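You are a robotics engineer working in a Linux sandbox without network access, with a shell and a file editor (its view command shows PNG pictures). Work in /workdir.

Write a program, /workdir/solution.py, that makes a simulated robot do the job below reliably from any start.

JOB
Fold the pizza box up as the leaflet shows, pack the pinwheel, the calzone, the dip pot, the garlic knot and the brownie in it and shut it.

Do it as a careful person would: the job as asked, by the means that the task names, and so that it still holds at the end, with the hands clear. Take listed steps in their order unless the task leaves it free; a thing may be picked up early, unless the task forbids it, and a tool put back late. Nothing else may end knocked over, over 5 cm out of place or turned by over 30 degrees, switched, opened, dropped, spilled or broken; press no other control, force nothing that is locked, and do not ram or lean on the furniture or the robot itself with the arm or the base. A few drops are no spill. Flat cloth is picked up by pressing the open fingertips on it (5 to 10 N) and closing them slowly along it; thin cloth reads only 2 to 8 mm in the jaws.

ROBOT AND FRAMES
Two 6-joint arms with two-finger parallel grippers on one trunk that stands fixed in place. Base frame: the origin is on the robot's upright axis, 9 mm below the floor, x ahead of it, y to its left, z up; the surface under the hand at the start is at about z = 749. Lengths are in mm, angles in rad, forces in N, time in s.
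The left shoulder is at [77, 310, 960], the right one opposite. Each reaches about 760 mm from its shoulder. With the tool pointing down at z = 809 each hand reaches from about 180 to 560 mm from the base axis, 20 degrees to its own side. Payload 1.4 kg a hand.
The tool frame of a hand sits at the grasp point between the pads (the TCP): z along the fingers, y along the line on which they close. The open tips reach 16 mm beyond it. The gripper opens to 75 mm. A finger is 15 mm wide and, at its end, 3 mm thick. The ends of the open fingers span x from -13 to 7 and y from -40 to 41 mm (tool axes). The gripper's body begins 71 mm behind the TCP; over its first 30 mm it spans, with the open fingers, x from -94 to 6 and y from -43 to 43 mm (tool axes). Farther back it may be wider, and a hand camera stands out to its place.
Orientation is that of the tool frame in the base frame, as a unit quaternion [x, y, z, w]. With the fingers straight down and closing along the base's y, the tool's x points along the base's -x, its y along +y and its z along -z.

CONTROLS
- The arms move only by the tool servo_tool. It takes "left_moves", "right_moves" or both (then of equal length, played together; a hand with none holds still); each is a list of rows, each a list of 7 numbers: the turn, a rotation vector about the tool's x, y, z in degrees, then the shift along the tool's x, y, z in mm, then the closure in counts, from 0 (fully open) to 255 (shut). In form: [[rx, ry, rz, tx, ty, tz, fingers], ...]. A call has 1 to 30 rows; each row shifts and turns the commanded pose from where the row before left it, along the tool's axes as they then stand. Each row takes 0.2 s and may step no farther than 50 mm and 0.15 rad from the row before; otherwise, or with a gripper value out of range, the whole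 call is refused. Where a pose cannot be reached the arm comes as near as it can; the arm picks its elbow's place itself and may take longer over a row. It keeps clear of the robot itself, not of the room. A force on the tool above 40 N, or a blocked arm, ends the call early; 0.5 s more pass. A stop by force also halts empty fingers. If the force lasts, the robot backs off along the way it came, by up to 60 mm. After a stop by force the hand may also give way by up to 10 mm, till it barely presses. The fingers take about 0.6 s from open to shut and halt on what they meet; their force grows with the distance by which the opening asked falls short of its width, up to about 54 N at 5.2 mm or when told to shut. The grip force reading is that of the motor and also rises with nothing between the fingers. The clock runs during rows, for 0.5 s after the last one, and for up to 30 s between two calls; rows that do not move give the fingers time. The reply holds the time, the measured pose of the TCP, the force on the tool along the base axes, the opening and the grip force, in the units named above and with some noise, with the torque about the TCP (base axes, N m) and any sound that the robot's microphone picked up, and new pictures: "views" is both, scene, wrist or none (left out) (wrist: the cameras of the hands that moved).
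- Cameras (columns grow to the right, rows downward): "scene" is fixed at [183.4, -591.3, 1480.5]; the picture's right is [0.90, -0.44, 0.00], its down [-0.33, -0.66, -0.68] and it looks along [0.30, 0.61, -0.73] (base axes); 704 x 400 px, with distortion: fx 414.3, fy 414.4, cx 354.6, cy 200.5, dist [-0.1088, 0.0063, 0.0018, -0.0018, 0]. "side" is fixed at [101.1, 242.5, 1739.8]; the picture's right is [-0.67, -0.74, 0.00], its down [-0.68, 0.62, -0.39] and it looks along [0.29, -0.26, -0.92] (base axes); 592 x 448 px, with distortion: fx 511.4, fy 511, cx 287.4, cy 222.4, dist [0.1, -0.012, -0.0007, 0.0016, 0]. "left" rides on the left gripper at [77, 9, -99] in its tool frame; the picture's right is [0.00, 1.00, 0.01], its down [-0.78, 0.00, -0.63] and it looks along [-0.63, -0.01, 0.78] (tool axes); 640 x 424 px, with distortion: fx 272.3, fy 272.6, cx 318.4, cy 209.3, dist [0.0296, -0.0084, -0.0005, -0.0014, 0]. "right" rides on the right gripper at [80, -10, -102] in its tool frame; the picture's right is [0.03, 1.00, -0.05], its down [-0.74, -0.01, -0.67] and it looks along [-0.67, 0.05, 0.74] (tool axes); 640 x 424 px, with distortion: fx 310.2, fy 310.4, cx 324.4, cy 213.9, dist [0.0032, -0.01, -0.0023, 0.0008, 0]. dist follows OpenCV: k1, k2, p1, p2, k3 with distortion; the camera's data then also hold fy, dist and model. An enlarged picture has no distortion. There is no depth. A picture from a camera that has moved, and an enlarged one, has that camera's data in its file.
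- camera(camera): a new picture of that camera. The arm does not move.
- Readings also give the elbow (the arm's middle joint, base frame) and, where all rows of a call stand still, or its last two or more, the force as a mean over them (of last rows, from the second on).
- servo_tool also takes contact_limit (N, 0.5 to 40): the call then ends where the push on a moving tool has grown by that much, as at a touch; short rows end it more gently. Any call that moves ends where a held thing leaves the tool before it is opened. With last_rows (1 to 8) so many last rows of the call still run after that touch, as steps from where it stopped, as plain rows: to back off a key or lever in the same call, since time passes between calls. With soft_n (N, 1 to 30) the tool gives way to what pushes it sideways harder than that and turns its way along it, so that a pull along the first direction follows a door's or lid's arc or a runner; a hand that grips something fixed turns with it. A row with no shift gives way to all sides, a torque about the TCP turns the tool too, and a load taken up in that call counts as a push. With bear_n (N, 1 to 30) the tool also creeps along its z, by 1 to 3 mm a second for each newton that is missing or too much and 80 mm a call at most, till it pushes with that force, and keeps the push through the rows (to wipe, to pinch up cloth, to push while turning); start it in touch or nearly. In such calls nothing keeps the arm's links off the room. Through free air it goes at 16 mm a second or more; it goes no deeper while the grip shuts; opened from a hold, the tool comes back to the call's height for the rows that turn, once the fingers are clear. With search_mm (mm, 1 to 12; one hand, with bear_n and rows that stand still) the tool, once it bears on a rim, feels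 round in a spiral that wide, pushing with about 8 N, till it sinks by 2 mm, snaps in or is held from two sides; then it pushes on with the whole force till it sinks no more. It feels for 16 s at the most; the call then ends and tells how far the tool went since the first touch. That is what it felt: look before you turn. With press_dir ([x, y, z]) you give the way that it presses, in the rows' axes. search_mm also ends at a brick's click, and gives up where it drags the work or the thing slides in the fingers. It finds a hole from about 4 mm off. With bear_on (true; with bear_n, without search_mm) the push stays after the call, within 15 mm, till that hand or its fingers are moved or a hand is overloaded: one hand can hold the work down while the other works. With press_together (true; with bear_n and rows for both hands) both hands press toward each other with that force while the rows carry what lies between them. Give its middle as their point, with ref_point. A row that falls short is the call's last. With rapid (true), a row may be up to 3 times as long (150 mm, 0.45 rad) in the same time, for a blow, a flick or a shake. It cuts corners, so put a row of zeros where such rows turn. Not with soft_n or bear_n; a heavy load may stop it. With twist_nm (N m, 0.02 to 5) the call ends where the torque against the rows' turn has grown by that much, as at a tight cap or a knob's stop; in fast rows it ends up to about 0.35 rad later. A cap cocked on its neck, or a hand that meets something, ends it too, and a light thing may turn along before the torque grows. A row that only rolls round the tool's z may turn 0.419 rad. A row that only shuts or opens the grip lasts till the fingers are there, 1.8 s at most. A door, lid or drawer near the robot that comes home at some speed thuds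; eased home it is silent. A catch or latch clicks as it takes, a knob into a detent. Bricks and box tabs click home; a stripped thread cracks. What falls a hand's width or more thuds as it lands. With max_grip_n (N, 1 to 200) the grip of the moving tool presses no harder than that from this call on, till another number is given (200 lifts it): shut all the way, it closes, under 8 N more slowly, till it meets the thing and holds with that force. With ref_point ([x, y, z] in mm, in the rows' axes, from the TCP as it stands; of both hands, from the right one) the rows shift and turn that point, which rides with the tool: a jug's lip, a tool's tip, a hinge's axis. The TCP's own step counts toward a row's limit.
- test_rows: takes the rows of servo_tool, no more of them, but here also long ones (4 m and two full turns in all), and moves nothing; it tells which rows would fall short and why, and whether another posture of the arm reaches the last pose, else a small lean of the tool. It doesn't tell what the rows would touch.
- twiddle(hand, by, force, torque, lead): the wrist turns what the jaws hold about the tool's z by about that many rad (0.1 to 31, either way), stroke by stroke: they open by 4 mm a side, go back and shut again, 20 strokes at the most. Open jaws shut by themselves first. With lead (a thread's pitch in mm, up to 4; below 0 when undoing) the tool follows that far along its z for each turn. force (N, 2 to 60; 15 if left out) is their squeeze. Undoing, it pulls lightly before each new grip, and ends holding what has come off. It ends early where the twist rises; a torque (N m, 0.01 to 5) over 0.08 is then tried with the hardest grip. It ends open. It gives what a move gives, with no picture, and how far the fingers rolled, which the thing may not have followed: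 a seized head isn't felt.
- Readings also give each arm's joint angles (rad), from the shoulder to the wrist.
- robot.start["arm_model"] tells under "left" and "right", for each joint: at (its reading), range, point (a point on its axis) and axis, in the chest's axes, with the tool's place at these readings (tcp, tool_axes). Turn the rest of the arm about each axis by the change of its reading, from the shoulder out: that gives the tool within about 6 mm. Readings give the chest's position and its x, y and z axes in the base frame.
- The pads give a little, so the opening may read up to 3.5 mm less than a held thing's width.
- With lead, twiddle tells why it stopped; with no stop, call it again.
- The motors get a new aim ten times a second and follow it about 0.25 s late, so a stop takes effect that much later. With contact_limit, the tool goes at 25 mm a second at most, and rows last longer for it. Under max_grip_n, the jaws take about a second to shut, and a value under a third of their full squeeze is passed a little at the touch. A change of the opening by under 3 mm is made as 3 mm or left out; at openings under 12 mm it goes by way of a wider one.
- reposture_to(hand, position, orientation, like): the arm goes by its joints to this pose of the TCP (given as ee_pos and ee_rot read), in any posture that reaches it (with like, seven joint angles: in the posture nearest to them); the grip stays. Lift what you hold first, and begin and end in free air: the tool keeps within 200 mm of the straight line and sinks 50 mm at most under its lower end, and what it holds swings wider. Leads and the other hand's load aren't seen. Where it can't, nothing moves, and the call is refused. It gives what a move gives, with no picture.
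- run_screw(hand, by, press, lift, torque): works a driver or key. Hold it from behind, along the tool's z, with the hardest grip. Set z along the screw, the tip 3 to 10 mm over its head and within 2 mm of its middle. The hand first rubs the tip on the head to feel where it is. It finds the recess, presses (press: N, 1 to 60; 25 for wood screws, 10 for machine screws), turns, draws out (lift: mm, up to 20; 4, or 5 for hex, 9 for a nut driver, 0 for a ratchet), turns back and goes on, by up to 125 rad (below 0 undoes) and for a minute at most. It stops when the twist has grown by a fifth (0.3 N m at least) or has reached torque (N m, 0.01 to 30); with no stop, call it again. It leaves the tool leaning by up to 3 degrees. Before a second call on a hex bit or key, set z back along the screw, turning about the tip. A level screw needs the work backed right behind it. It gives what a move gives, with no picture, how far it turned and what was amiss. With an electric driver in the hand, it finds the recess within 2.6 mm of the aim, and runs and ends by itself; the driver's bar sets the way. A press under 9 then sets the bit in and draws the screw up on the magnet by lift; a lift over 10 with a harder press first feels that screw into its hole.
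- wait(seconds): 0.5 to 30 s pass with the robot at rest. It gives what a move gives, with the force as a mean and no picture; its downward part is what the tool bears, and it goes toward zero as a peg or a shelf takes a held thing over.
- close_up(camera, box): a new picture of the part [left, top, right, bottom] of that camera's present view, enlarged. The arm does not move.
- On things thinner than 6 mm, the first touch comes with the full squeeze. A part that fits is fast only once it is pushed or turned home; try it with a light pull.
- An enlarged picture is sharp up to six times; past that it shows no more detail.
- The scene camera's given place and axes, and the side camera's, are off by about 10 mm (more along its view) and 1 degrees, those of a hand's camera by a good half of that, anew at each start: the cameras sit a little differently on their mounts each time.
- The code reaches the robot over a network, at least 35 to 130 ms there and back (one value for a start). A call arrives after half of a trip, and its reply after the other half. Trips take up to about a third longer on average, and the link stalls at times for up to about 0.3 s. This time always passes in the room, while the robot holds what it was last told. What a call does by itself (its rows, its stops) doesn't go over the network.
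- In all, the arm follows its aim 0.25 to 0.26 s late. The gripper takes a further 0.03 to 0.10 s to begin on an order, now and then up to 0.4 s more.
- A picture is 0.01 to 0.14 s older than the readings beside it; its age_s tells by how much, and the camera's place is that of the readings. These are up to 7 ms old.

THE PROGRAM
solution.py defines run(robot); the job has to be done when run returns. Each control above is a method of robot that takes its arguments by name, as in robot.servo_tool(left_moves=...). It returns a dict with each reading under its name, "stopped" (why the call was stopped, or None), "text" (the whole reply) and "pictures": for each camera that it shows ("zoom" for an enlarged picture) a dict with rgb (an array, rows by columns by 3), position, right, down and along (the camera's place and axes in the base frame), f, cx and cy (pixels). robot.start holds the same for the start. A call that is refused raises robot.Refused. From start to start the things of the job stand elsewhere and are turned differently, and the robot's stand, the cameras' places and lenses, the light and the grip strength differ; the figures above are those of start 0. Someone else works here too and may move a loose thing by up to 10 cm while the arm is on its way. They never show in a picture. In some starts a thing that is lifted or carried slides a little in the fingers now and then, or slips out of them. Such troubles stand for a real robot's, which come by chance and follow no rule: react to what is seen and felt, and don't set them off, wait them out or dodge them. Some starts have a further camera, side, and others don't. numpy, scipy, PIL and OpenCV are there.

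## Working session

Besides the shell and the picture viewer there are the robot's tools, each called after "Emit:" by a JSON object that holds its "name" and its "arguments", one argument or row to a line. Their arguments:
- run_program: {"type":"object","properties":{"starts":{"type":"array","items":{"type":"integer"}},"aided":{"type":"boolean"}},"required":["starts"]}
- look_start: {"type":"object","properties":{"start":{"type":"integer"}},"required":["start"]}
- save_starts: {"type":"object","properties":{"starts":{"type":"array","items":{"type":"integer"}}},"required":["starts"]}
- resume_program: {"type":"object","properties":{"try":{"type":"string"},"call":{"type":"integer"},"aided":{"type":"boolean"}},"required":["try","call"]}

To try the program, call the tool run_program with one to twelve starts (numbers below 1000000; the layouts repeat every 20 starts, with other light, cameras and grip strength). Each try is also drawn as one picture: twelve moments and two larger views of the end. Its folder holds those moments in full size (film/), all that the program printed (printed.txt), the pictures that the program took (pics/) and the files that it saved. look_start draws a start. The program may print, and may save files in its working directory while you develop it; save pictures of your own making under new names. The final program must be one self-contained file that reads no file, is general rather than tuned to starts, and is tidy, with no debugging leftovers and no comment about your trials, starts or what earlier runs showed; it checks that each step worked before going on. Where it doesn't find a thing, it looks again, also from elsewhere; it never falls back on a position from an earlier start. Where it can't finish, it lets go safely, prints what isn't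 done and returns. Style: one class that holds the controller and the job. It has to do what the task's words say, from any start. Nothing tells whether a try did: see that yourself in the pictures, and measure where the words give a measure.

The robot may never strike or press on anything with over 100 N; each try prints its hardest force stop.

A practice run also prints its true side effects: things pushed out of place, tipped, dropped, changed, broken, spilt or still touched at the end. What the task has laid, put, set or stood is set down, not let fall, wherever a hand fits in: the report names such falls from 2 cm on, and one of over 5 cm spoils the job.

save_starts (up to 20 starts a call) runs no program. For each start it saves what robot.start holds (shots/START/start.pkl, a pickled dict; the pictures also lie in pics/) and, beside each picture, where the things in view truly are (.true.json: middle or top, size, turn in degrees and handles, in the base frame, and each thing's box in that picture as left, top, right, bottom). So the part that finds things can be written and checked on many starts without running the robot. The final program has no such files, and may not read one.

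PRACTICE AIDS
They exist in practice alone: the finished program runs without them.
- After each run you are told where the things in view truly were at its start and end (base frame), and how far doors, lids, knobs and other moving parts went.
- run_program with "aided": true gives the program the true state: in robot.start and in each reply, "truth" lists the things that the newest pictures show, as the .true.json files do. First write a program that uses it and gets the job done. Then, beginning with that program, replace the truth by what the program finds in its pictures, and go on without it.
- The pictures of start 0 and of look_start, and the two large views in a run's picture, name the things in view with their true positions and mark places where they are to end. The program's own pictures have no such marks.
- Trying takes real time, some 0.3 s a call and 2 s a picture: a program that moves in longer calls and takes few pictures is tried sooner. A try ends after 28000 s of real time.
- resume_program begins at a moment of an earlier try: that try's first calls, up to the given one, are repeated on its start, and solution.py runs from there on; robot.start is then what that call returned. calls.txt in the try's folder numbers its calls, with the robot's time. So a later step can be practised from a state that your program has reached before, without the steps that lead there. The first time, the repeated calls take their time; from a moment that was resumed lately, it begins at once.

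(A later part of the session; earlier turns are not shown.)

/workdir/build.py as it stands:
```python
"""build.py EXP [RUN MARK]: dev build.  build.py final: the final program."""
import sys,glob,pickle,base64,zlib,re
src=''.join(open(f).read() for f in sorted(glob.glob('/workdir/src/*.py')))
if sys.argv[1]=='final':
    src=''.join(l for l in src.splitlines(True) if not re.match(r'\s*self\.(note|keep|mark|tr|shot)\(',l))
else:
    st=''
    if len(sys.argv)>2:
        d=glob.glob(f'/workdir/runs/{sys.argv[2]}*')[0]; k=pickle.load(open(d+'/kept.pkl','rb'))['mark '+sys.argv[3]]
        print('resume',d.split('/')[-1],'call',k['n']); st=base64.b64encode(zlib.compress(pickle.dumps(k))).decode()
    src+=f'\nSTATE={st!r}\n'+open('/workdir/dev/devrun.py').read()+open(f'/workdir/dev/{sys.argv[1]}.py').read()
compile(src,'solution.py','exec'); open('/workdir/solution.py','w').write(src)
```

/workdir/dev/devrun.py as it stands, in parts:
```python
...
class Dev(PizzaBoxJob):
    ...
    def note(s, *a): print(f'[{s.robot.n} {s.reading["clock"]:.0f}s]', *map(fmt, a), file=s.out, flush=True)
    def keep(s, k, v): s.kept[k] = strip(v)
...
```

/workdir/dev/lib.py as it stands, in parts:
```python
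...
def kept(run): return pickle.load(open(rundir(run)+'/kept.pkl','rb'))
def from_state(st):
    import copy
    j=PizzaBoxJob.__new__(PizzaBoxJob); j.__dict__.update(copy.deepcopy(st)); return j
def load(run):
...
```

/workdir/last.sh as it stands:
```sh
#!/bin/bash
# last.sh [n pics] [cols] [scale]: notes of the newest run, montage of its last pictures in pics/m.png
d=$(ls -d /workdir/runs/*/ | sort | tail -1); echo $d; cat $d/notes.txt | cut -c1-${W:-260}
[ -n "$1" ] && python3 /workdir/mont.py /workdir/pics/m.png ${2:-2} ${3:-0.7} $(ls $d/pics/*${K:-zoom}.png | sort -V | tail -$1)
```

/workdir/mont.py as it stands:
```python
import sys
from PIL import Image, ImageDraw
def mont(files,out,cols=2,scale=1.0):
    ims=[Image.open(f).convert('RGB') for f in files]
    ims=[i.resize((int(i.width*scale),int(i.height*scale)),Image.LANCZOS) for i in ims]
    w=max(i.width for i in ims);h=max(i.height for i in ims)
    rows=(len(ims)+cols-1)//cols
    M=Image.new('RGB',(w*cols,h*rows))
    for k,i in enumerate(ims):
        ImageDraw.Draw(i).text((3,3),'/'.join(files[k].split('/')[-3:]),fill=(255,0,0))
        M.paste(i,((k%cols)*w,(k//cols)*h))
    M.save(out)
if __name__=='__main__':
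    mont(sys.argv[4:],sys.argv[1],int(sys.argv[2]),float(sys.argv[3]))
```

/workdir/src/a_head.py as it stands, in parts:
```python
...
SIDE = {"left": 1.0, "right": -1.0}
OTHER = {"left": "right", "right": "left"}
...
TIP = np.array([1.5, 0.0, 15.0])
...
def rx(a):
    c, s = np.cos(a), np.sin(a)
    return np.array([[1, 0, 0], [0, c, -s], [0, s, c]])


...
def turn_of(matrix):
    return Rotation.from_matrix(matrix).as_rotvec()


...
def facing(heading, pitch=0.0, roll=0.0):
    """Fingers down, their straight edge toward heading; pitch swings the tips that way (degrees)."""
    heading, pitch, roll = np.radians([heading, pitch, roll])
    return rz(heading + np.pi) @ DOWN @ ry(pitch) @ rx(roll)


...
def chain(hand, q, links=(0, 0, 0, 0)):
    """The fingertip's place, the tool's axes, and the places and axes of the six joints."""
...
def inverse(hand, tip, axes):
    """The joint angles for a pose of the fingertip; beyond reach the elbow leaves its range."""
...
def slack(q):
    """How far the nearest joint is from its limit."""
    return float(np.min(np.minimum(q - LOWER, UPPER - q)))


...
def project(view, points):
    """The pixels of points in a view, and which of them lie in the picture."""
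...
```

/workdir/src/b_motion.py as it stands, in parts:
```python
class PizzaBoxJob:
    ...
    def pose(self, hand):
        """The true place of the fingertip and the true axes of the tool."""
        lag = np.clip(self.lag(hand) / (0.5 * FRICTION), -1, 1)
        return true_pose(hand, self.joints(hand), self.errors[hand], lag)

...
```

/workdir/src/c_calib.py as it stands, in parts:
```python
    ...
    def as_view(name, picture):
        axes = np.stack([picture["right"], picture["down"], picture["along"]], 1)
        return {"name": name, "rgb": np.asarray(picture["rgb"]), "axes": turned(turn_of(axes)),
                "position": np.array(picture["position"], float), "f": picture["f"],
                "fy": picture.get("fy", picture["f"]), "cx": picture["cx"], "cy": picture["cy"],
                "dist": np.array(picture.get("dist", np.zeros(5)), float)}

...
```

View /workdir/pics/m.png

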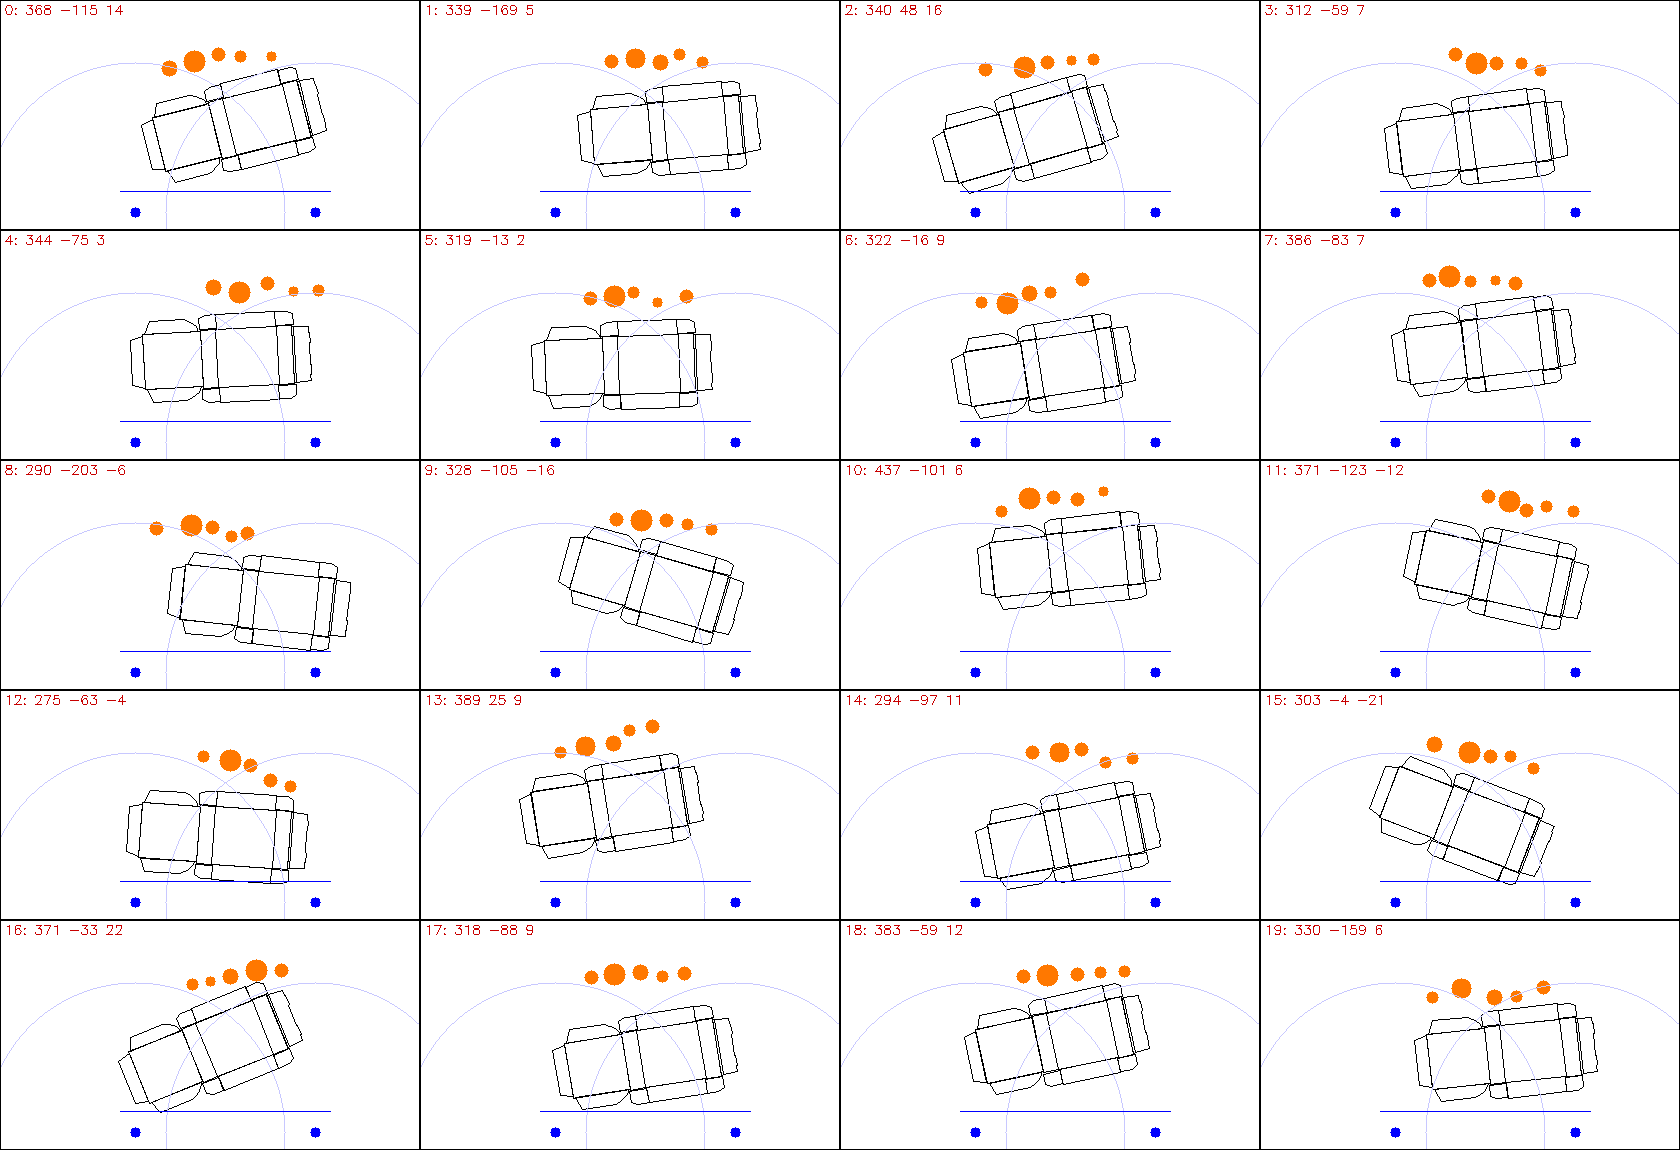

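```bash
cd /workdir && cat > dev/x4.py <<'EOF'
import re
def rows_of(start,poses):
    out=[]; p0,r0=start
    for p1,r1 in poses:
        out.append([*map(float,np.degrees(turn_of(r0.T@r1))),*map(float,r0.T@(p1-r1@TIP-p0)+TIP),0]); p0,r0=p1,r1
    return out
def experiment(j):
    rng=np.random.default_rng(1); D=[]; t0=time.time()
    def probe(h,p,R,d,other=None):
        poses=[(p+d*k,R) for k in range(29)]
        poses=[(p*[1,1,0]+[0,0,950],R)]+poses
        k={h+'_moves':rows_of(j.command[h],poses)}
        if other: k[OTHER[h]+'_moves']=rows_of(j.command[OTHER[h]],[other]*30)
        t=j.robot.r.test_rows(**k)['text']; D.append((h,p,R,d,other,t)); return t
    n=0
    while n<120:
        p=np.array([280,rng.uniform(-420,120),rng.uniform(745,900) if n%3==0 else 750.]); R=facing(rng.uniform(60,330),rng.uniform(-35,35),rng.uniform(-40,40))
        if min(slack(inverse('right',p-[x,0,0],R)) for x in (0,60,130))<0.03 or slack(inverse('right',p*[1,1,0]+[0,0,950],R))<0.03: continue
        t=probe('right',p,R,np.array([-6.,0,0])); n+=1
        if n<5: j.note(t)
    j.note(time.time()-t0); n=0
    while n<250:
        pl=np.array([rng.uniform(250,450),rng.uniform(-80,80),750.]); Rl=rx(-rng.uniform(0,.8))@facing(rng.uniform(30,270),rng.uniform(-20,20),rng.uniform(-15,15))
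        p=pl+[rng.uniform(-130,130),-260,rng.uniform(0,60)]; R=rx(rng.uniform(-.2,.6))@facing(rng.uniform(90,330),rng.uniform(-20,20),rng.uniform(-15,15))
        if min(slack(inverse('right',p+[0,x,0],R)) for x in (0,200))<0.03 or slack(inverse('left',pl,Rl))<.03 or slack(inverse('right',p*[1,1,0]+[0,0,950],R))<0.03: continue
        t=probe('right',p,R,np.array([0,8.,0]),(pl,Rl)); n+=1
        if n<5: j.note(t)
    j.keep('D',D); j.note(time.time()-t0)
EOF
python3 build.py x4 008 cal
```

```text
resume 008_start4 call 57
```

Emit:
{"name": "resume_program", "arguments": {
  "try": "008_start4",
  "call": 57,
  "aided": true
}}

```text
start 4: the program ran to its end; ended at 148 s after 370 calls; force stops 0; side effects: none; picture: runs/014_start4/film.png
truly, at the start (base frame, mm): pizza box middle [344.0, -75.0, 744.0], turned 3.0 degrees; pinwheel middle [575.0, 39.0, 755.0], turned 5.0 degrees; pizza box inside top [344.0, -73.0, 745.0], turned 3.0 degrees; calzone middle [559.0, -47.0, 757.0], turned -98.0 degrees; dip pot middle [587.0, -142.0, 757.0], turned -87.0 degrees; garlic knot middle [561.0, -227.0, 758.0], turned -171.0 degrees; brownie middle [565.0, -312.0, 758.0], turned -118.0 degrees; pizza box wall top middle [352.0, -230.0, 744.0], turned to -0.0 degrees (shut 90.0, open 0.0); pizza box inner wall middle [354.0, -259.0, 744.0], turned to 0.0 degrees (shut 90.0, open 0.0); pizza box front wall middle [351.0, -202.0, 744.0], turned to -0.0 degrees (shut 90.0, open 0.0); pizza box left front ear middle [229.0, -208.0, 744.0], turned to -0.0 degrees (shut 90.0, open 0.0); pizza box lid flap middle [325.0, 292.0, 744.0], turned to 0.0 degrees (shut 90.0, open 0.0); pizza box right front ear middle [473.0, -196.0, 744.0], turned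 to -0.0 degrees (shut 90.0, open 0.0); pizza box left side middle [222.0, -81.0, 744.0], turned to 0.0 degrees (shut 90.0, open 0.0); pizza box right side middle [466.0, -68.0, 744.0], turned to 0.0 degrees (shut 90.0, open 0.0); pizza box right lid wing middle [443.0, 184.0, 744.0], turned to 0.0 degrees (shut 90.0, open 0.0)
truly, at the end (base frame, mm): pizza box middle [344.0, -75.0, 744.0], turned 3.0 degrees; pinwheel middle [575.0, 39.0, 755.0], turned 5.0 degrees; pizza box inside top [344.0, -73.0, 745.0], turned 3.0 degrees; calzone middle [559.0, -47.0, 757.0], turned -98.0 degrees; dip pot middle [587.0, -142.0, 757.0], turned -87.0 degrees; garlic knot middle [561.0, -227.0, 758.0], turned -171.0 degrees; brownie middle [565.0, -312.0, 758.0], turned -118.0 degrees; pizza box lid flap middle [325.0, 292.0, 744.0], turned to 0.0 degrees (shut 90.0, open 0.0); pizza box inner wall middle [354.0, -259.0, 744.0], turned to 0.0 degrees (shut 90.0, open 0.0); pizza box left front ear middle [229.0, -208.0, 744.0], turned to -0.0 degrees (shut 90.0, open 0.0); pizza box wall top middle [352.0, -230.0, 744.0], turned to -0.0 degrees (shut 90.0, open 0.0); pizza box front wall middle [351.0, -202.0, 744.0], turned to -0.0 degrees (shut 90.0, open 0.0); pizza box left lid wing middle [219.0, 172.0, 744.0], turned to 0.0 degrees (shut 90.0, open 0.0); pizza box lid middle [331.0, 174.0, 744.0], turned to -0.0 degrees (shut 90.0, open 0.0)
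truly, parts that move: pizza box wall top turns from 90 (shut) to 0 (open) degrees: -0 at the start, -0 to -0 on the way, -0 at the end; pizza box inner wall turns from 90 (shut) to 0 (open) degrees: 0 at the start, 0 to 0 on the way, 0 at the end; pizza box front wall turns from 90 (shut) to 0 (open) degrees: -0 at the start, -0 to -0 on the way, -0 at the end; pizza box left front ear turns from 90 (shut) to 0 (open) degrees: -0 at the start, -0 to -0 on the way, -0 at the end; pizza box lid flap turns from 90 (shut) to 0 (open) degrees: 0 at the start, 0 to 0 on the way, 0 at the end; pizza box right front ear turns from 90 (shut) to 0 (open) degrees: -0 at the start, -0 to -0 on the way, -0 at the end; pizza box left side turns from 90 (shut) to 0 (open) degrees: 0 at the start, 0 to 0 on the way, 0 at the end; pizza box right side turns from 90 (shut) to 0 (open) degrees: 0 at the start, 0 to 0 on the way, 0 at the end
```

```bash
cd /workdir && W=400 ./last.sh
```

```text
/workdir/runs/014_start4/
[57 123s] right hand would fall short: row 23, 24, 25, 26, 27, 28, 29, 30 (row 23: the arm would meet the robot's body; short by 7.0 mm and 0.0 rad; no clear posture reaches the last pose from here)
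[57 123s] right hand would fall short: row 8, 9, 10, 11, 12, 13, 14, 15, 16, 17, 18, 19, 20, 21, 22, 23, 24, 25, 26, 27, 28, 29, 30 (row 8: the arm would meet the robot's body; short by 5.0 mm and 0.0 rad; no clear posture reaches the last pose from here)
[57 123s] right hand would fall short: row 15, 16, 17, 18, 19, 20, 21, 22, 23, 24, 25, 26, 27, 28, 29, 30 (row 15: the arm would meet the robot's body; short by 6.0 mm and 0.0 rad; no clear posture reaches the last pose from here)
[57 123s] right hand would fall short: row 16, 17, 18, 19, 20, 21, 22, 23, 24, 25, 26, 27, 28, 29, 30 (row 16: the arm would meet the robot's body; short by 6.0 mm and 0.0 rad; no clear posture reaches the last pose from here)
[57 123s] 35.0
[57 123s] right hand would fall short: row 2, 3, 4, 5, 6, 7, 8, 9, 10, 11, 12, 13, 14, 15, 16, 17, 18, 19, 20, 21, 22, 23, 24, 25, 26, 27, 28, 29, 30 (row 2: the arm would meet the robot's body; short by 84.0 mm and 0.0 rad; no clear posture reaches the last pose from here)
[57 123s] every row is in reach
[57 123s] right hand would fall short: row 30 (row 30: the arm would meet the other arm; short by 5.0 mm and 0.0 rad; another posture of the arm reaches the last pose)
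[57 123s] left hand would fall short: row 1, 2, 3, 4, 5, 6, 7, 8, 9, 10, 11, 12, 13, 14, 15, 16, 17, 18, 19, 20, 21, 22, 23, 24, 25, 26, 27, 28, 29, 30 (row 1: joint 6 at its end (1 is at the shoulder); short by 330.0 mm and 1.536 rad; another posture of the arm reaches the last pose)
[57 123s] 104.7
```

```bash
cd /workdir && cat > dev/selfcol.py <<'EOF'
exec(open('/workdir/dev/lib.py').read())
import re,collections
D=kept('014')['D']; B=[]; A=[]; c=collections.Counter()
for h,p,R,d,o,t in D:
    m=re.search(r'right hand would fall short.*?\(row (\d+): (.*?); short by ([\d.]+) mm and ([\d.]+)',t)
    l='left hand' in t
    c[(bool(o),l,m and m[2],m and int(m[1])>2)]+=1
    if m and int(m[1])>2 and not l:
        e=(p+d*(int(m[1])-2.5),R,o,float(m[3]))
        if 'body' in m[2]: B.append(e)
        elif 'other' in m[2] and o: A.append(e)
if __name__=='__main__':
    for k,v in c.items(): print(k,v)
    for p,R,o,s in sorted(B,key=lambda e:e[0][1])[::2]:
        q=inverse('right',p,R); P=chain('right',q)[2]
        np.set_printoptions(precision=0)
        print(p,'cam',p+R@[88,0,-130],'body',p+R@[-45,0,-100],'wrist',P[4],'j4',P[3], '%.2f'%abs(R[0,1]))
EOF
python3 dev/selfcol.py
```

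```text
(False, False, "the arm would meet the robot's body", True) 91
(False, False, 'joint 6 at its end (1 is at the shoulder)', False) 8
(False, False, 'joint 4 at its end (1 is at the shoulder)', False) 4
(False, False, "the arm would meet the robot's body", False) 13
(False, False, None, None) 4
(True, False, "the arm would meet the robot's body", False) 18
(True, False, None, None) 100
(True, False, 'the arm would meet the other arm', True) 95
(True, True, None, None) 26
(True, True, "the arm would meet the robot's body", False) 5
(True, True, 'joint 6 at its end (1 is at the shoulder)', False) 1
(True, True, 'the arm would meet the other arm', True) 2
(True, False, 'joint 6 at its end (1 is at the shoulder)', False) 2
(True, False, "the arm would meet the robot's body", True) 1
[ 145. -418.  750.] cam [  70. -403.  887.] body [ 137. -502.  820.] wrist [ 114. -539.  889.] j4 [ 121. -569.  956.] 0.86
[ 205. -405.  750.] cam [ 226. -490.  880.] body [ 234. -359.  845.] wrist [ 254. -357.  924.] j4 [ 270. -361.  996.] 0.96
[ 175. -390.  750.] cam [ 106. -347.  884.] body [ 230. -388.  845.] wrist [ 240. -377.  925.] j4 [ 243. -378.  999.] 0.26
[ 229. -380.  756.] cam [ 235. -351.  910.] body [ 223. -461.  830.] wrist [ 222. -493.  904.] j4 [ 237. -511.  974.] 1.00
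[ 235. -367.  750.] cam [ 167. -274.  856.] body [ 290. -331.  838.] wrist [ 300. -290.  907.] j4 [ 312. -289.  980.] 0.30
[ 205. -359.  817.] cam [ 232. -295.  958.] body [ 216. -420.  907.] wrist [ 228. -435.  987.] j4 [ 240. -445. 1059.] 0.99
[ 163. -352.  750.] cam [ 110. -388.  893.] body [ 231. -366.  835.] wrist [ 252. -382.  912.] j4 [ 273. -391.  982.] 0.07
[ 235. -338.  750.] cam [ 170. -297.  887.] body [ 231. -408.  835.] wrist [ 213. -431.  911.] j4 [ 214. -432.  985.] 0.89
[ 243. -335.  757.] cam [ 146. -391.  866.] body [ 273. -342.  862.] wrist [ 264. -359.  941.] j4 [ 260. -358. 1015.] 0.35
[ 205. -332.  853.] cam [ 206. -399.  995.] body [ 180. -276.  943.] wrist [ 169. -264. 1023.] j4 [ 162. -266. 1097.] 0.96
[ 223. -326.  750.] cam [ 184. -253.  884.] body [ 235. -374.  848.] wrist [ 231. -380.  929.] j4 [ 230. -380. 1003.] 0.93
[ 217. -310.  750.] cam [ 157. -301.  895.] body [ 241. -384.  827.] wrist [ 238. -418.  901.] j4 [ 251. -427.  973.] 0.78
[ 199. -302.  750.] cam [ 144. -365.  883.] body [ 240. -275.  848.] wrist [ 247. -277.  929.] j4 [ 253. -277. 1003.] 0.66
[ 211. -280.  875.] cam [ 115. -263.  998.] body [ 245. -233.  968.] wrist [ 238. -205. 1045.] j4 [ 243. -203. 1118.] 0.29
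[ 235. -277.  750.] cam [ 188. -272.  900.] body [ 227. -183.  805.] wrist [ 211. -135.  868.] j4 [ 229. -115.  937.] 0.95
[ 247. -271.  750.] cam [ 162. -208.  866.] body [ 293. -235.  843.] wrist [ 295. -202.  917.] j4 [ 308. -197.  990.] 0.12
[ 163. -266.  861.] cam [  43. -195.  933.] body [ 176. -212.  956.] wrist [ 153. -169. 1020.] j4 [ 167. -149. 1090.] 0.19
[ 205. -248.  750.] cam [ 221. -360.  859.] body [ 238. -224.  852.] wrist [ 258. -240.  929.] j4 [ 271. -236. 1002.] 0.95
[ 253. -247.  750.] cam [ 159. -297.  865.] body [ 224. -182.  833.] wrist [ 187. -162.  903.] j4 [ 179. -171.  976.] 0.80
[ 193. -227.  750.] cam [ 118. -236.  888.] body [ 235. -184.  842.] wrist [ 237. -165.  921.] j4 [ 247. -158.  994.] 0.47
[ 229. -221.  879.] cam [ 207. -326.  994.] body [ 145. -213.  949.] wrist [  98. -235. 1012.] j4 [  77. -271. 1073.] 0.57
[ 229. -211.  750.] cam [ 297. -308.  853.] body [ 241. -184.  856.] wrist [ 264. -194.  933.] j4 [ 276. -188. 1006.] 0.89
[ 259. -198.  750.] cam [ 160. -238.  865.] body [ 287. -190.  856.] wrist [ 277. -196.  936.] j4 [ 267. -201. 1009.] 0.35
[ 247. -191.  750.] cam [ 262. -293.  869.] body [ 232. -160.  854.] wrist [ 229. -170.  935.] j4 [ 223. -175. 1008.] 0.97
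[ 157. -181.  750.] cam [  90. -201.  891.] body [ 217. -199.  840.] wrist [ 230. -213.  919.] j4 [ 234. -211.  993.] 0.05
[ 211. -171.  852.] cam [ 217. -281.  963.] body [ 172. -153.  952.] wrist [ 154. -171. 1030.] j4 [ 140. -190. 1100.] 0.90
[ 241. -170.  817.] cam [ 153. -263.  907.] body [ 220. -146.  922.] wrist [ 187. -157.  996.] j4 [ 169. -178. 1064.] 0.82
[ 229. -159.  750.] cam [ 226. -268.  863.] body [ 222. -132.  856.] wrist [ 218. -145.  936.] j4 [ 209. -153. 1009.] 1.00
[ 223. -138.  750.] cam [ 150. -201.  874.] body [ 278. -168.  840.] wrist [ 288. -199.  914.] j4 [ 284. -201.  988.] 0.13
[ 211. -128.  788.] cam [ 213. -124.  945.] body [ 234. -217.  847.] wrist [ 247. -260.  915.] j4 [ 249. -259.  989.] 0.97
[ 175. -106.  829.] cam [ 102. -173.  951.] body [ 228. -170.  900.] wrist [ 236. -218.  966.] j4 [ 223. -224. 1038.] 0.21
[265. -97. 750.] cam [159. -90. 866.] body [292. -63. 851.] wrist [279. -45. 929.] j4 [ 282.  -41. 1003.] 0.22
[253. -87. 750.] cam [ 173. -181.  848.] body [ 298. -125.  843.] wrist [ 300. -166.  913.] j4 [ 283. -175.  984.] 0.35
[175. -75. 750.] cam [ 122. -152.  876.] body [238. -91. 838.] wrist [ 256. -118.  913.] j4 [ 252. -122.  987.] 0.32
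[253. -56. 750.] cam [ 171. -178.  807.] body [241. -72. 858.] wrist [ 215. -110.  925.] j4 [ 188. -142.  986.] 0.83
[205. -37. 857.] cam [ 198. -159.  956.] body [185. -23. 964.] wrist [ 174.  -46. 1041.] j4 [ 164.  -68. 1111.] 0.98
[253. -28. 750.] cam [ 281. -169.  811.] body [235. -49. 856.] wrist [233. -95. 923.] j4 [ 211. -122.  989.] 0.94
[181. -24. 750.] cam [ 91. -14. 878.] body [223. -35. 851.] wrist [221. -38. 932.] j4 [ 220.  -41. 1006.] 0.17
[199.  -5. 750.] cam [140.  68. 876.] body [237. -25. 851.] wrist [241. -17. 932.] j4 [ 246.  -11. 1005.] 0.68
[199.   6. 792.] cam [ 65. -18. 870.] body [197.  -8. 901.] wrist [163. -20. 974.] j4 [ 156.  -42. 1044.] 0.10
[199.  24. 750.] cam [124.   8. 887.] body [237. -41. 830.] wrist [238. -77. 903.] j4 [221. -98. 972.] 0.53
[169.  51. 766.] cam [ 86.  47. 900.] body [217.  37. 864.] wrist [220.  30. 945.] j4 [ 218.   25. 1019.] 0.10
[241.  57. 750.] cam [337. -35. 832.] body [247.  63. 859.] wrist [274.  43. 934.] j4 [ 272.   40. 1007.] 0.72
[241.  63. 811.] cam [111.  -3. 868.] body [214.  72. 916.] wrist [168.  60. 983.] j4 [ 161.   35. 1052.] 0.51
[271.  82. 750.] cam [282. -58. 820.] body [235.  66. 852.] wrist [220.  23. 920.] j4 [201. -14. 981.] 0.90
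[205. 105. 855.] cam [230. -16. 953.] body [177. 110. 961.] wrist [ 170.   83. 1038.] j4 [ 163.   58. 1107.] 0.91
```

```bash
cd /workdir && cat > dev/hand.py <<'EOF'
def rod(a,b,r,r1=None):
    r1=r if r1 is None else r1
    n=int(np.linalg.norm(np.subtract(b,a))/max(0.8*min(r,r1),5))+2
    return np.linspace([*a,r],[*b,r1],n)
def finger_balls():
    return np.concatenate([rod((5,1,14),(-1,12,-50),2,8),rod((-2,1,14),(-40,9,-32),2,8),rod((-40,9,-32),(-84,14,-56),8,10),
        rod((-3,18,-60),(-84,18,-60),10),rod((0,2,5),(-30,14,-45),3,12)])
FB=finger_balls()
def hand_balls(width,p=None):
    f=FB+[0,width/2,0,0]
    return np.concatenate([f,f*[1,-1,1,1],*[rod((x,-32,-82),(x,32,-82),12) for x in (-82,-44,-6)],rod((-44,0,-105),(-44,0,-166),36),
        rod((0,0,-120),(80,0,-115),6),rod((88,0,-115),(88,0,-115),17)[:1]])-[*TIP,0]
def arm_balls(hand,q,width=75,motor=(60,32)):
    tip,r,P,A=chain(hand,q); b=hand_balls(width); b[:,:3]=tip+b[:,:3]@r.T
    return np.concatenate([b,rod(P[4],P[4]-motor[0]*A[4],motor[1]),rod(P[3]-15*A[3],P[3]+15*A[3],36),rod(P[3],P[2],30)])
EOF
cat > dev/fitself.py <<'EOF'
exec(open('/workdir/dev/selfcol.py').read().split("if __name__")[0]); exec(open('/workdir/dev/hand.py').read())
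def plate(b,x):
    d=np.stack([b[:,0]-x[0],np.abs(b[:,1])-x[1],np.maximum(b[:,2]-x[2],x[3]-b[:,2])],1)
    return np.linalg.norm(np.maximum(d,0),axis=1)+np.minimum(d.max(1),0)-b[:,3]
BB=[arm_balls('right',inverse('right',p,R)) for p,R,o,s in B]
f=least_squares(lambda x:[plate(b,x).min() for b in BB],[145,400,860,820],loss='soft_l1',f_scale=3); print(f.x); np.set_printoptions(precision=0)
print(sorted([(int(plate(b,f.x).argmin()),int(plate(b,f.x).min())) for b in BB]),len(FB),len(hand_balls(75)))
out=[]
for p,R,o,s in A:
    a=arm_balls('right',inverse('right',p,R)); b=arm_balls('left',inverse('left',*o)); d=np.linalg.norm(a[:,None,:3]-b[:,:3],axis=2)-a[:,3:]-b[:,3]
    out.append((*map(int,np.unravel_index(d.argmin(),d.shape)),int(d.min())))
print(sorted(out),len(a))
log=load('011'); ims=[]
for e in log:
    for k,p in (e.get('pictures') or {}).items():
        if k=='zoom':
            j=from_state(e['state']); j.reading=e; c='scene' if not ims else 'side'
            v=j.as_view(k,p); v0=j.as_view(c,pickle.load(open('shots/4/start.pkl','rb'))['pictures'][c]); v['axes']=j.fixed[c]['axes']@v0['axes'].T@v['axes']; v['position']=j.fixed[c]['position']
            im=cv2.LUT(p['rgb'][:,:,::-1].copy(),np.uint8(255*(np.arange(256)/255)**.6))
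            for h in SIDE:
                b=arm_balls(h,inverse(h,*j.pose(h)),e[h+'_gripper_width']); px,_=project(v,b[:,:3])
                for u,bb in zip(px,b): cv2.circle(im,tuple(np.int32(u)),int(bb[3]*v['f']/np.linalg.norm(bb[:3]-v['position'])),(0,255,0),1)
            ims.append(cv2.resize(im,(800,int(800*im.shape[0]/im.shape[1]))))
H=max(i.shape[0] for i in ims); cv2.imwrite('pics/m.png',np.hstack([np.pad(i,((0,H-len(i)),(0,0),(0,0))) for i in ims]))
EOF
python3 dev/fitself.py
```

```text
[160.81 439.62 854.11 789.5 ]
[(0, 13), (0, 34), (1, 0), (1, 1), (1, 16), (4, -1), (4, 0), (5, -2), (5, 0), (6, 1), (10, -1), (11, 1), (14, 1), (16, 2), (17, 0), (17, 1), (19, 0), (24, 13), (38, -2), (38, -2), (38, -1), (38, -1), (38, -1), (38, 0), (38, 0), (38, 0), (38, 0), (38, 0), (38, 1), (38, 1), (38, 2), (38, 3), (38, 4), (38, 8), (46, -2), (46, 1), (49, -4), (49, -1), (49, 0), (49, 0), (49, 1), (49, 2), (49, 3), (63, -1), (63, 0), (63, 20), (63, 21), (69, 0), (69, 30), (70, 1), (73, -3), (73, 0), (75, 32), (78, 18), (78, 26), (101, -3), (101, -2), (101, -1), (101, -1), (101, -1), (101, 0), (101, 0), (101, 0), (101, 2), (101, 2), (101, 2), (101, 3), (103, 0), (106, -1), (112, -3), (112, 2), (119, -3), (143, 0), (152, -6), (152, -4), (172, -8), (172, -6), (172, -5), (172, -5), (172, -5), (172, -5), (172, -5), (172, -4), (172, -2), (172, -2), (172, -2), (172, -2), (172, -1), (172, -1), (172, 0), (172, 0), (172, 2)] 63 173
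[(1, 106, 4), (6, 107, -13), (7, 44, -12), (10, 131, 13), (12, 129, -13), (31, 101, -5), (32, 106, -8), (33, 104, -1), (34, 41, 0), (34, 130, -18), (34, 142, -15), (35, 133, -14), (37, 129, 17), (37, 150, -34), (37, 150, -18), (37, 151, -11), (37, 151, -8), (38, 127, -1), (38, 150, -15), (39, 134, -19), (40, 94, -12), (41, 150, -23), (42, 101, 0), (44, 45, -16), (44, 77, -11), (46, 125, -19), (46, 168, -13), (49, 28, 3), (49, 100, -11), (49, 150, -26), (49, 151, 8), (49, 151, 10), (49, 157, 1), (49, 172, 16), (54, 101, -2), (58, 110, -15), (60, 129, -16), (61, 36, -14), (70, 106, -11), (89, 102, -3), (93, 100, -9), (97, 94, -13), (98, 142, -18), (100, 107, -13), (100, 126, 11), (100, 133, 9), (100, 151, -15), (100, 151, -8), (107, 150, -18), (112, 150, -14), (112, 175, -2), (125, 126, -19), (126, 98, 2), (126, 128, -2), (127, 112, -2), (128, 49, 0), (129, 49, -4), (129, 101, -3), (129, 129, -19), (129, 142, 14), (131, 132, -20), (133, 131, -1), (133, 176, -4), (133, 176, -1), (140, 100, -19), (141, 49, -17), (141, 49, -13), (147, 133, -13), (150, 37, -14), (150, 112, -26), (150, 172, -13), (150, 172, -12), (151, 172, -27), (151, 172, -20), (153, 176, 10), (161, 176, 11), (172, 150, -30), (172, 150, -23), (172, 150, -23), (172, 175, -11), (172, 176, -4), (172, 176, 0), (172, 176, 4), (175, 172, -12), (175, 176, 10), (176, 112, 10), (176, 132, 15), (176, 133, 9), (176, 172, -7), (176, 172, 4), (176, 176, 9), (176, 176, 10), (176, 176, 14), (176, 176, 17), (176, 177, 3)] 192Traceback (most recent call last):
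  File "/workdir/dev/fitself.py", line 21, in <module>
    b=arm_balls(h,inverse(h,*j.pose(h)),e[h+'_gripper_width']); px,_=project(v,b[:,:3])
                             ~~~~~~^^^
  File "<string>", line 281, in pose
  File "<string>", line 277, in lag
  File "<string>", line 269, in joints
KeyError: 'left_joint angles'
```

View /workdir/pics/m.png

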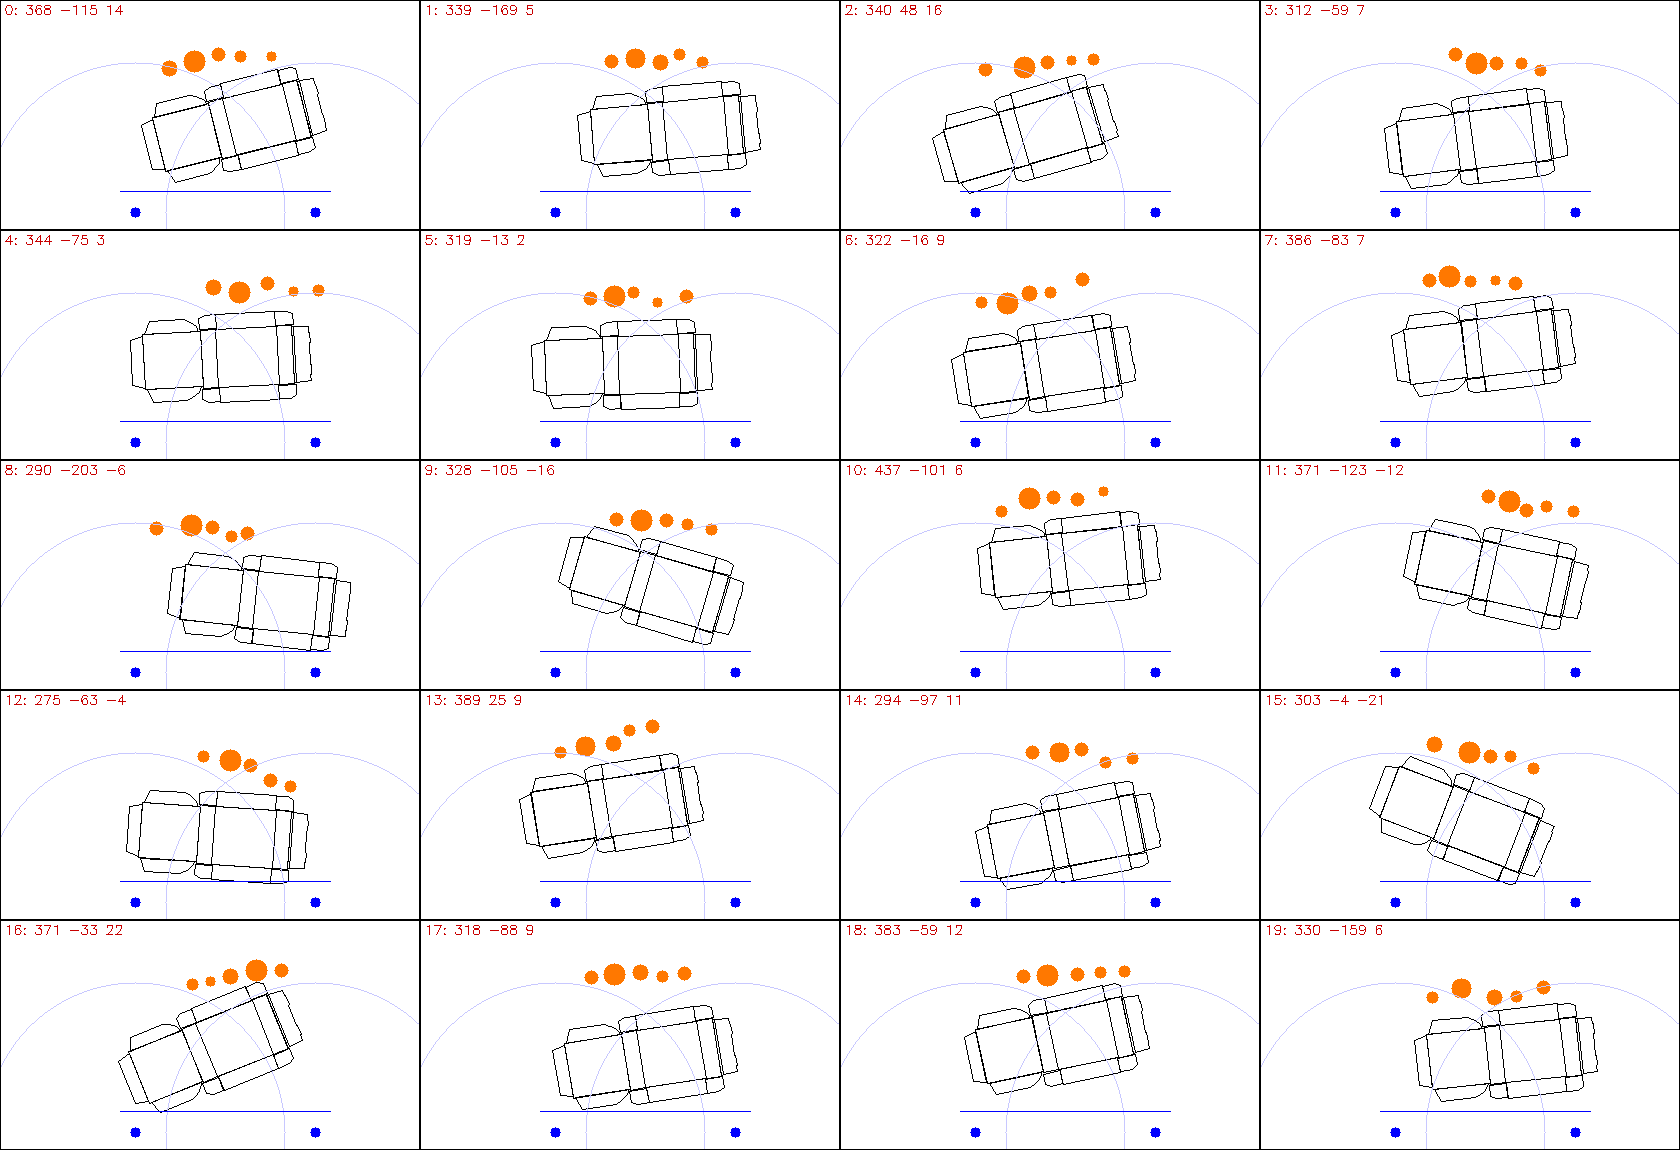

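```bash
cd /workdir
ls runs/002_start0/pics | head -30; ls runs/004_start7/pics | grep zoom | head
```

```text
000_left.json
000_left.png
000_right.json
000_right.png
000_scene.json
000_scene.png
000_side.json
000_side.png
001_zoom.json
001_zoom.png
002_zoom.json
002_zoom.png
003_zoom.json
003_zoom.png
004_zoom.json
004_zoom.png
005_zoom.json
005_zoom.png
006_zoom.json
006_zoom.png
007_zoom.json
007_zoom.png
008_zoom.json
008_zoom.png
009_zoom.json
009_zoom.png
010_zoom.json
010_zoom.png
007_zoom.json
007_zoom.png
008_zoom.json
008_zoom.png
009_zoom.json
009_zoom.png
010_zoom.json
010_zoom.png
011_zoom.json
011_zoom.png
```

```bash
cd /workdir && python3 mont.py pics/m.png 5 0.3 runs/002_start0/pics/*zoom.png
```

```text
(no output)
```

View /workdir/pics/m.png

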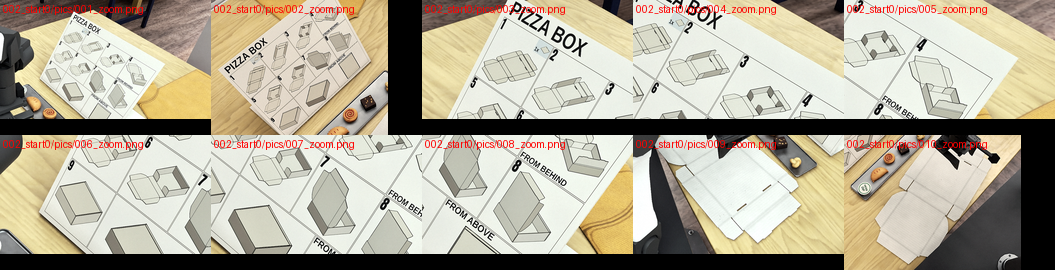

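View /workdir/runs/002_start0/pics/001_zoom.png

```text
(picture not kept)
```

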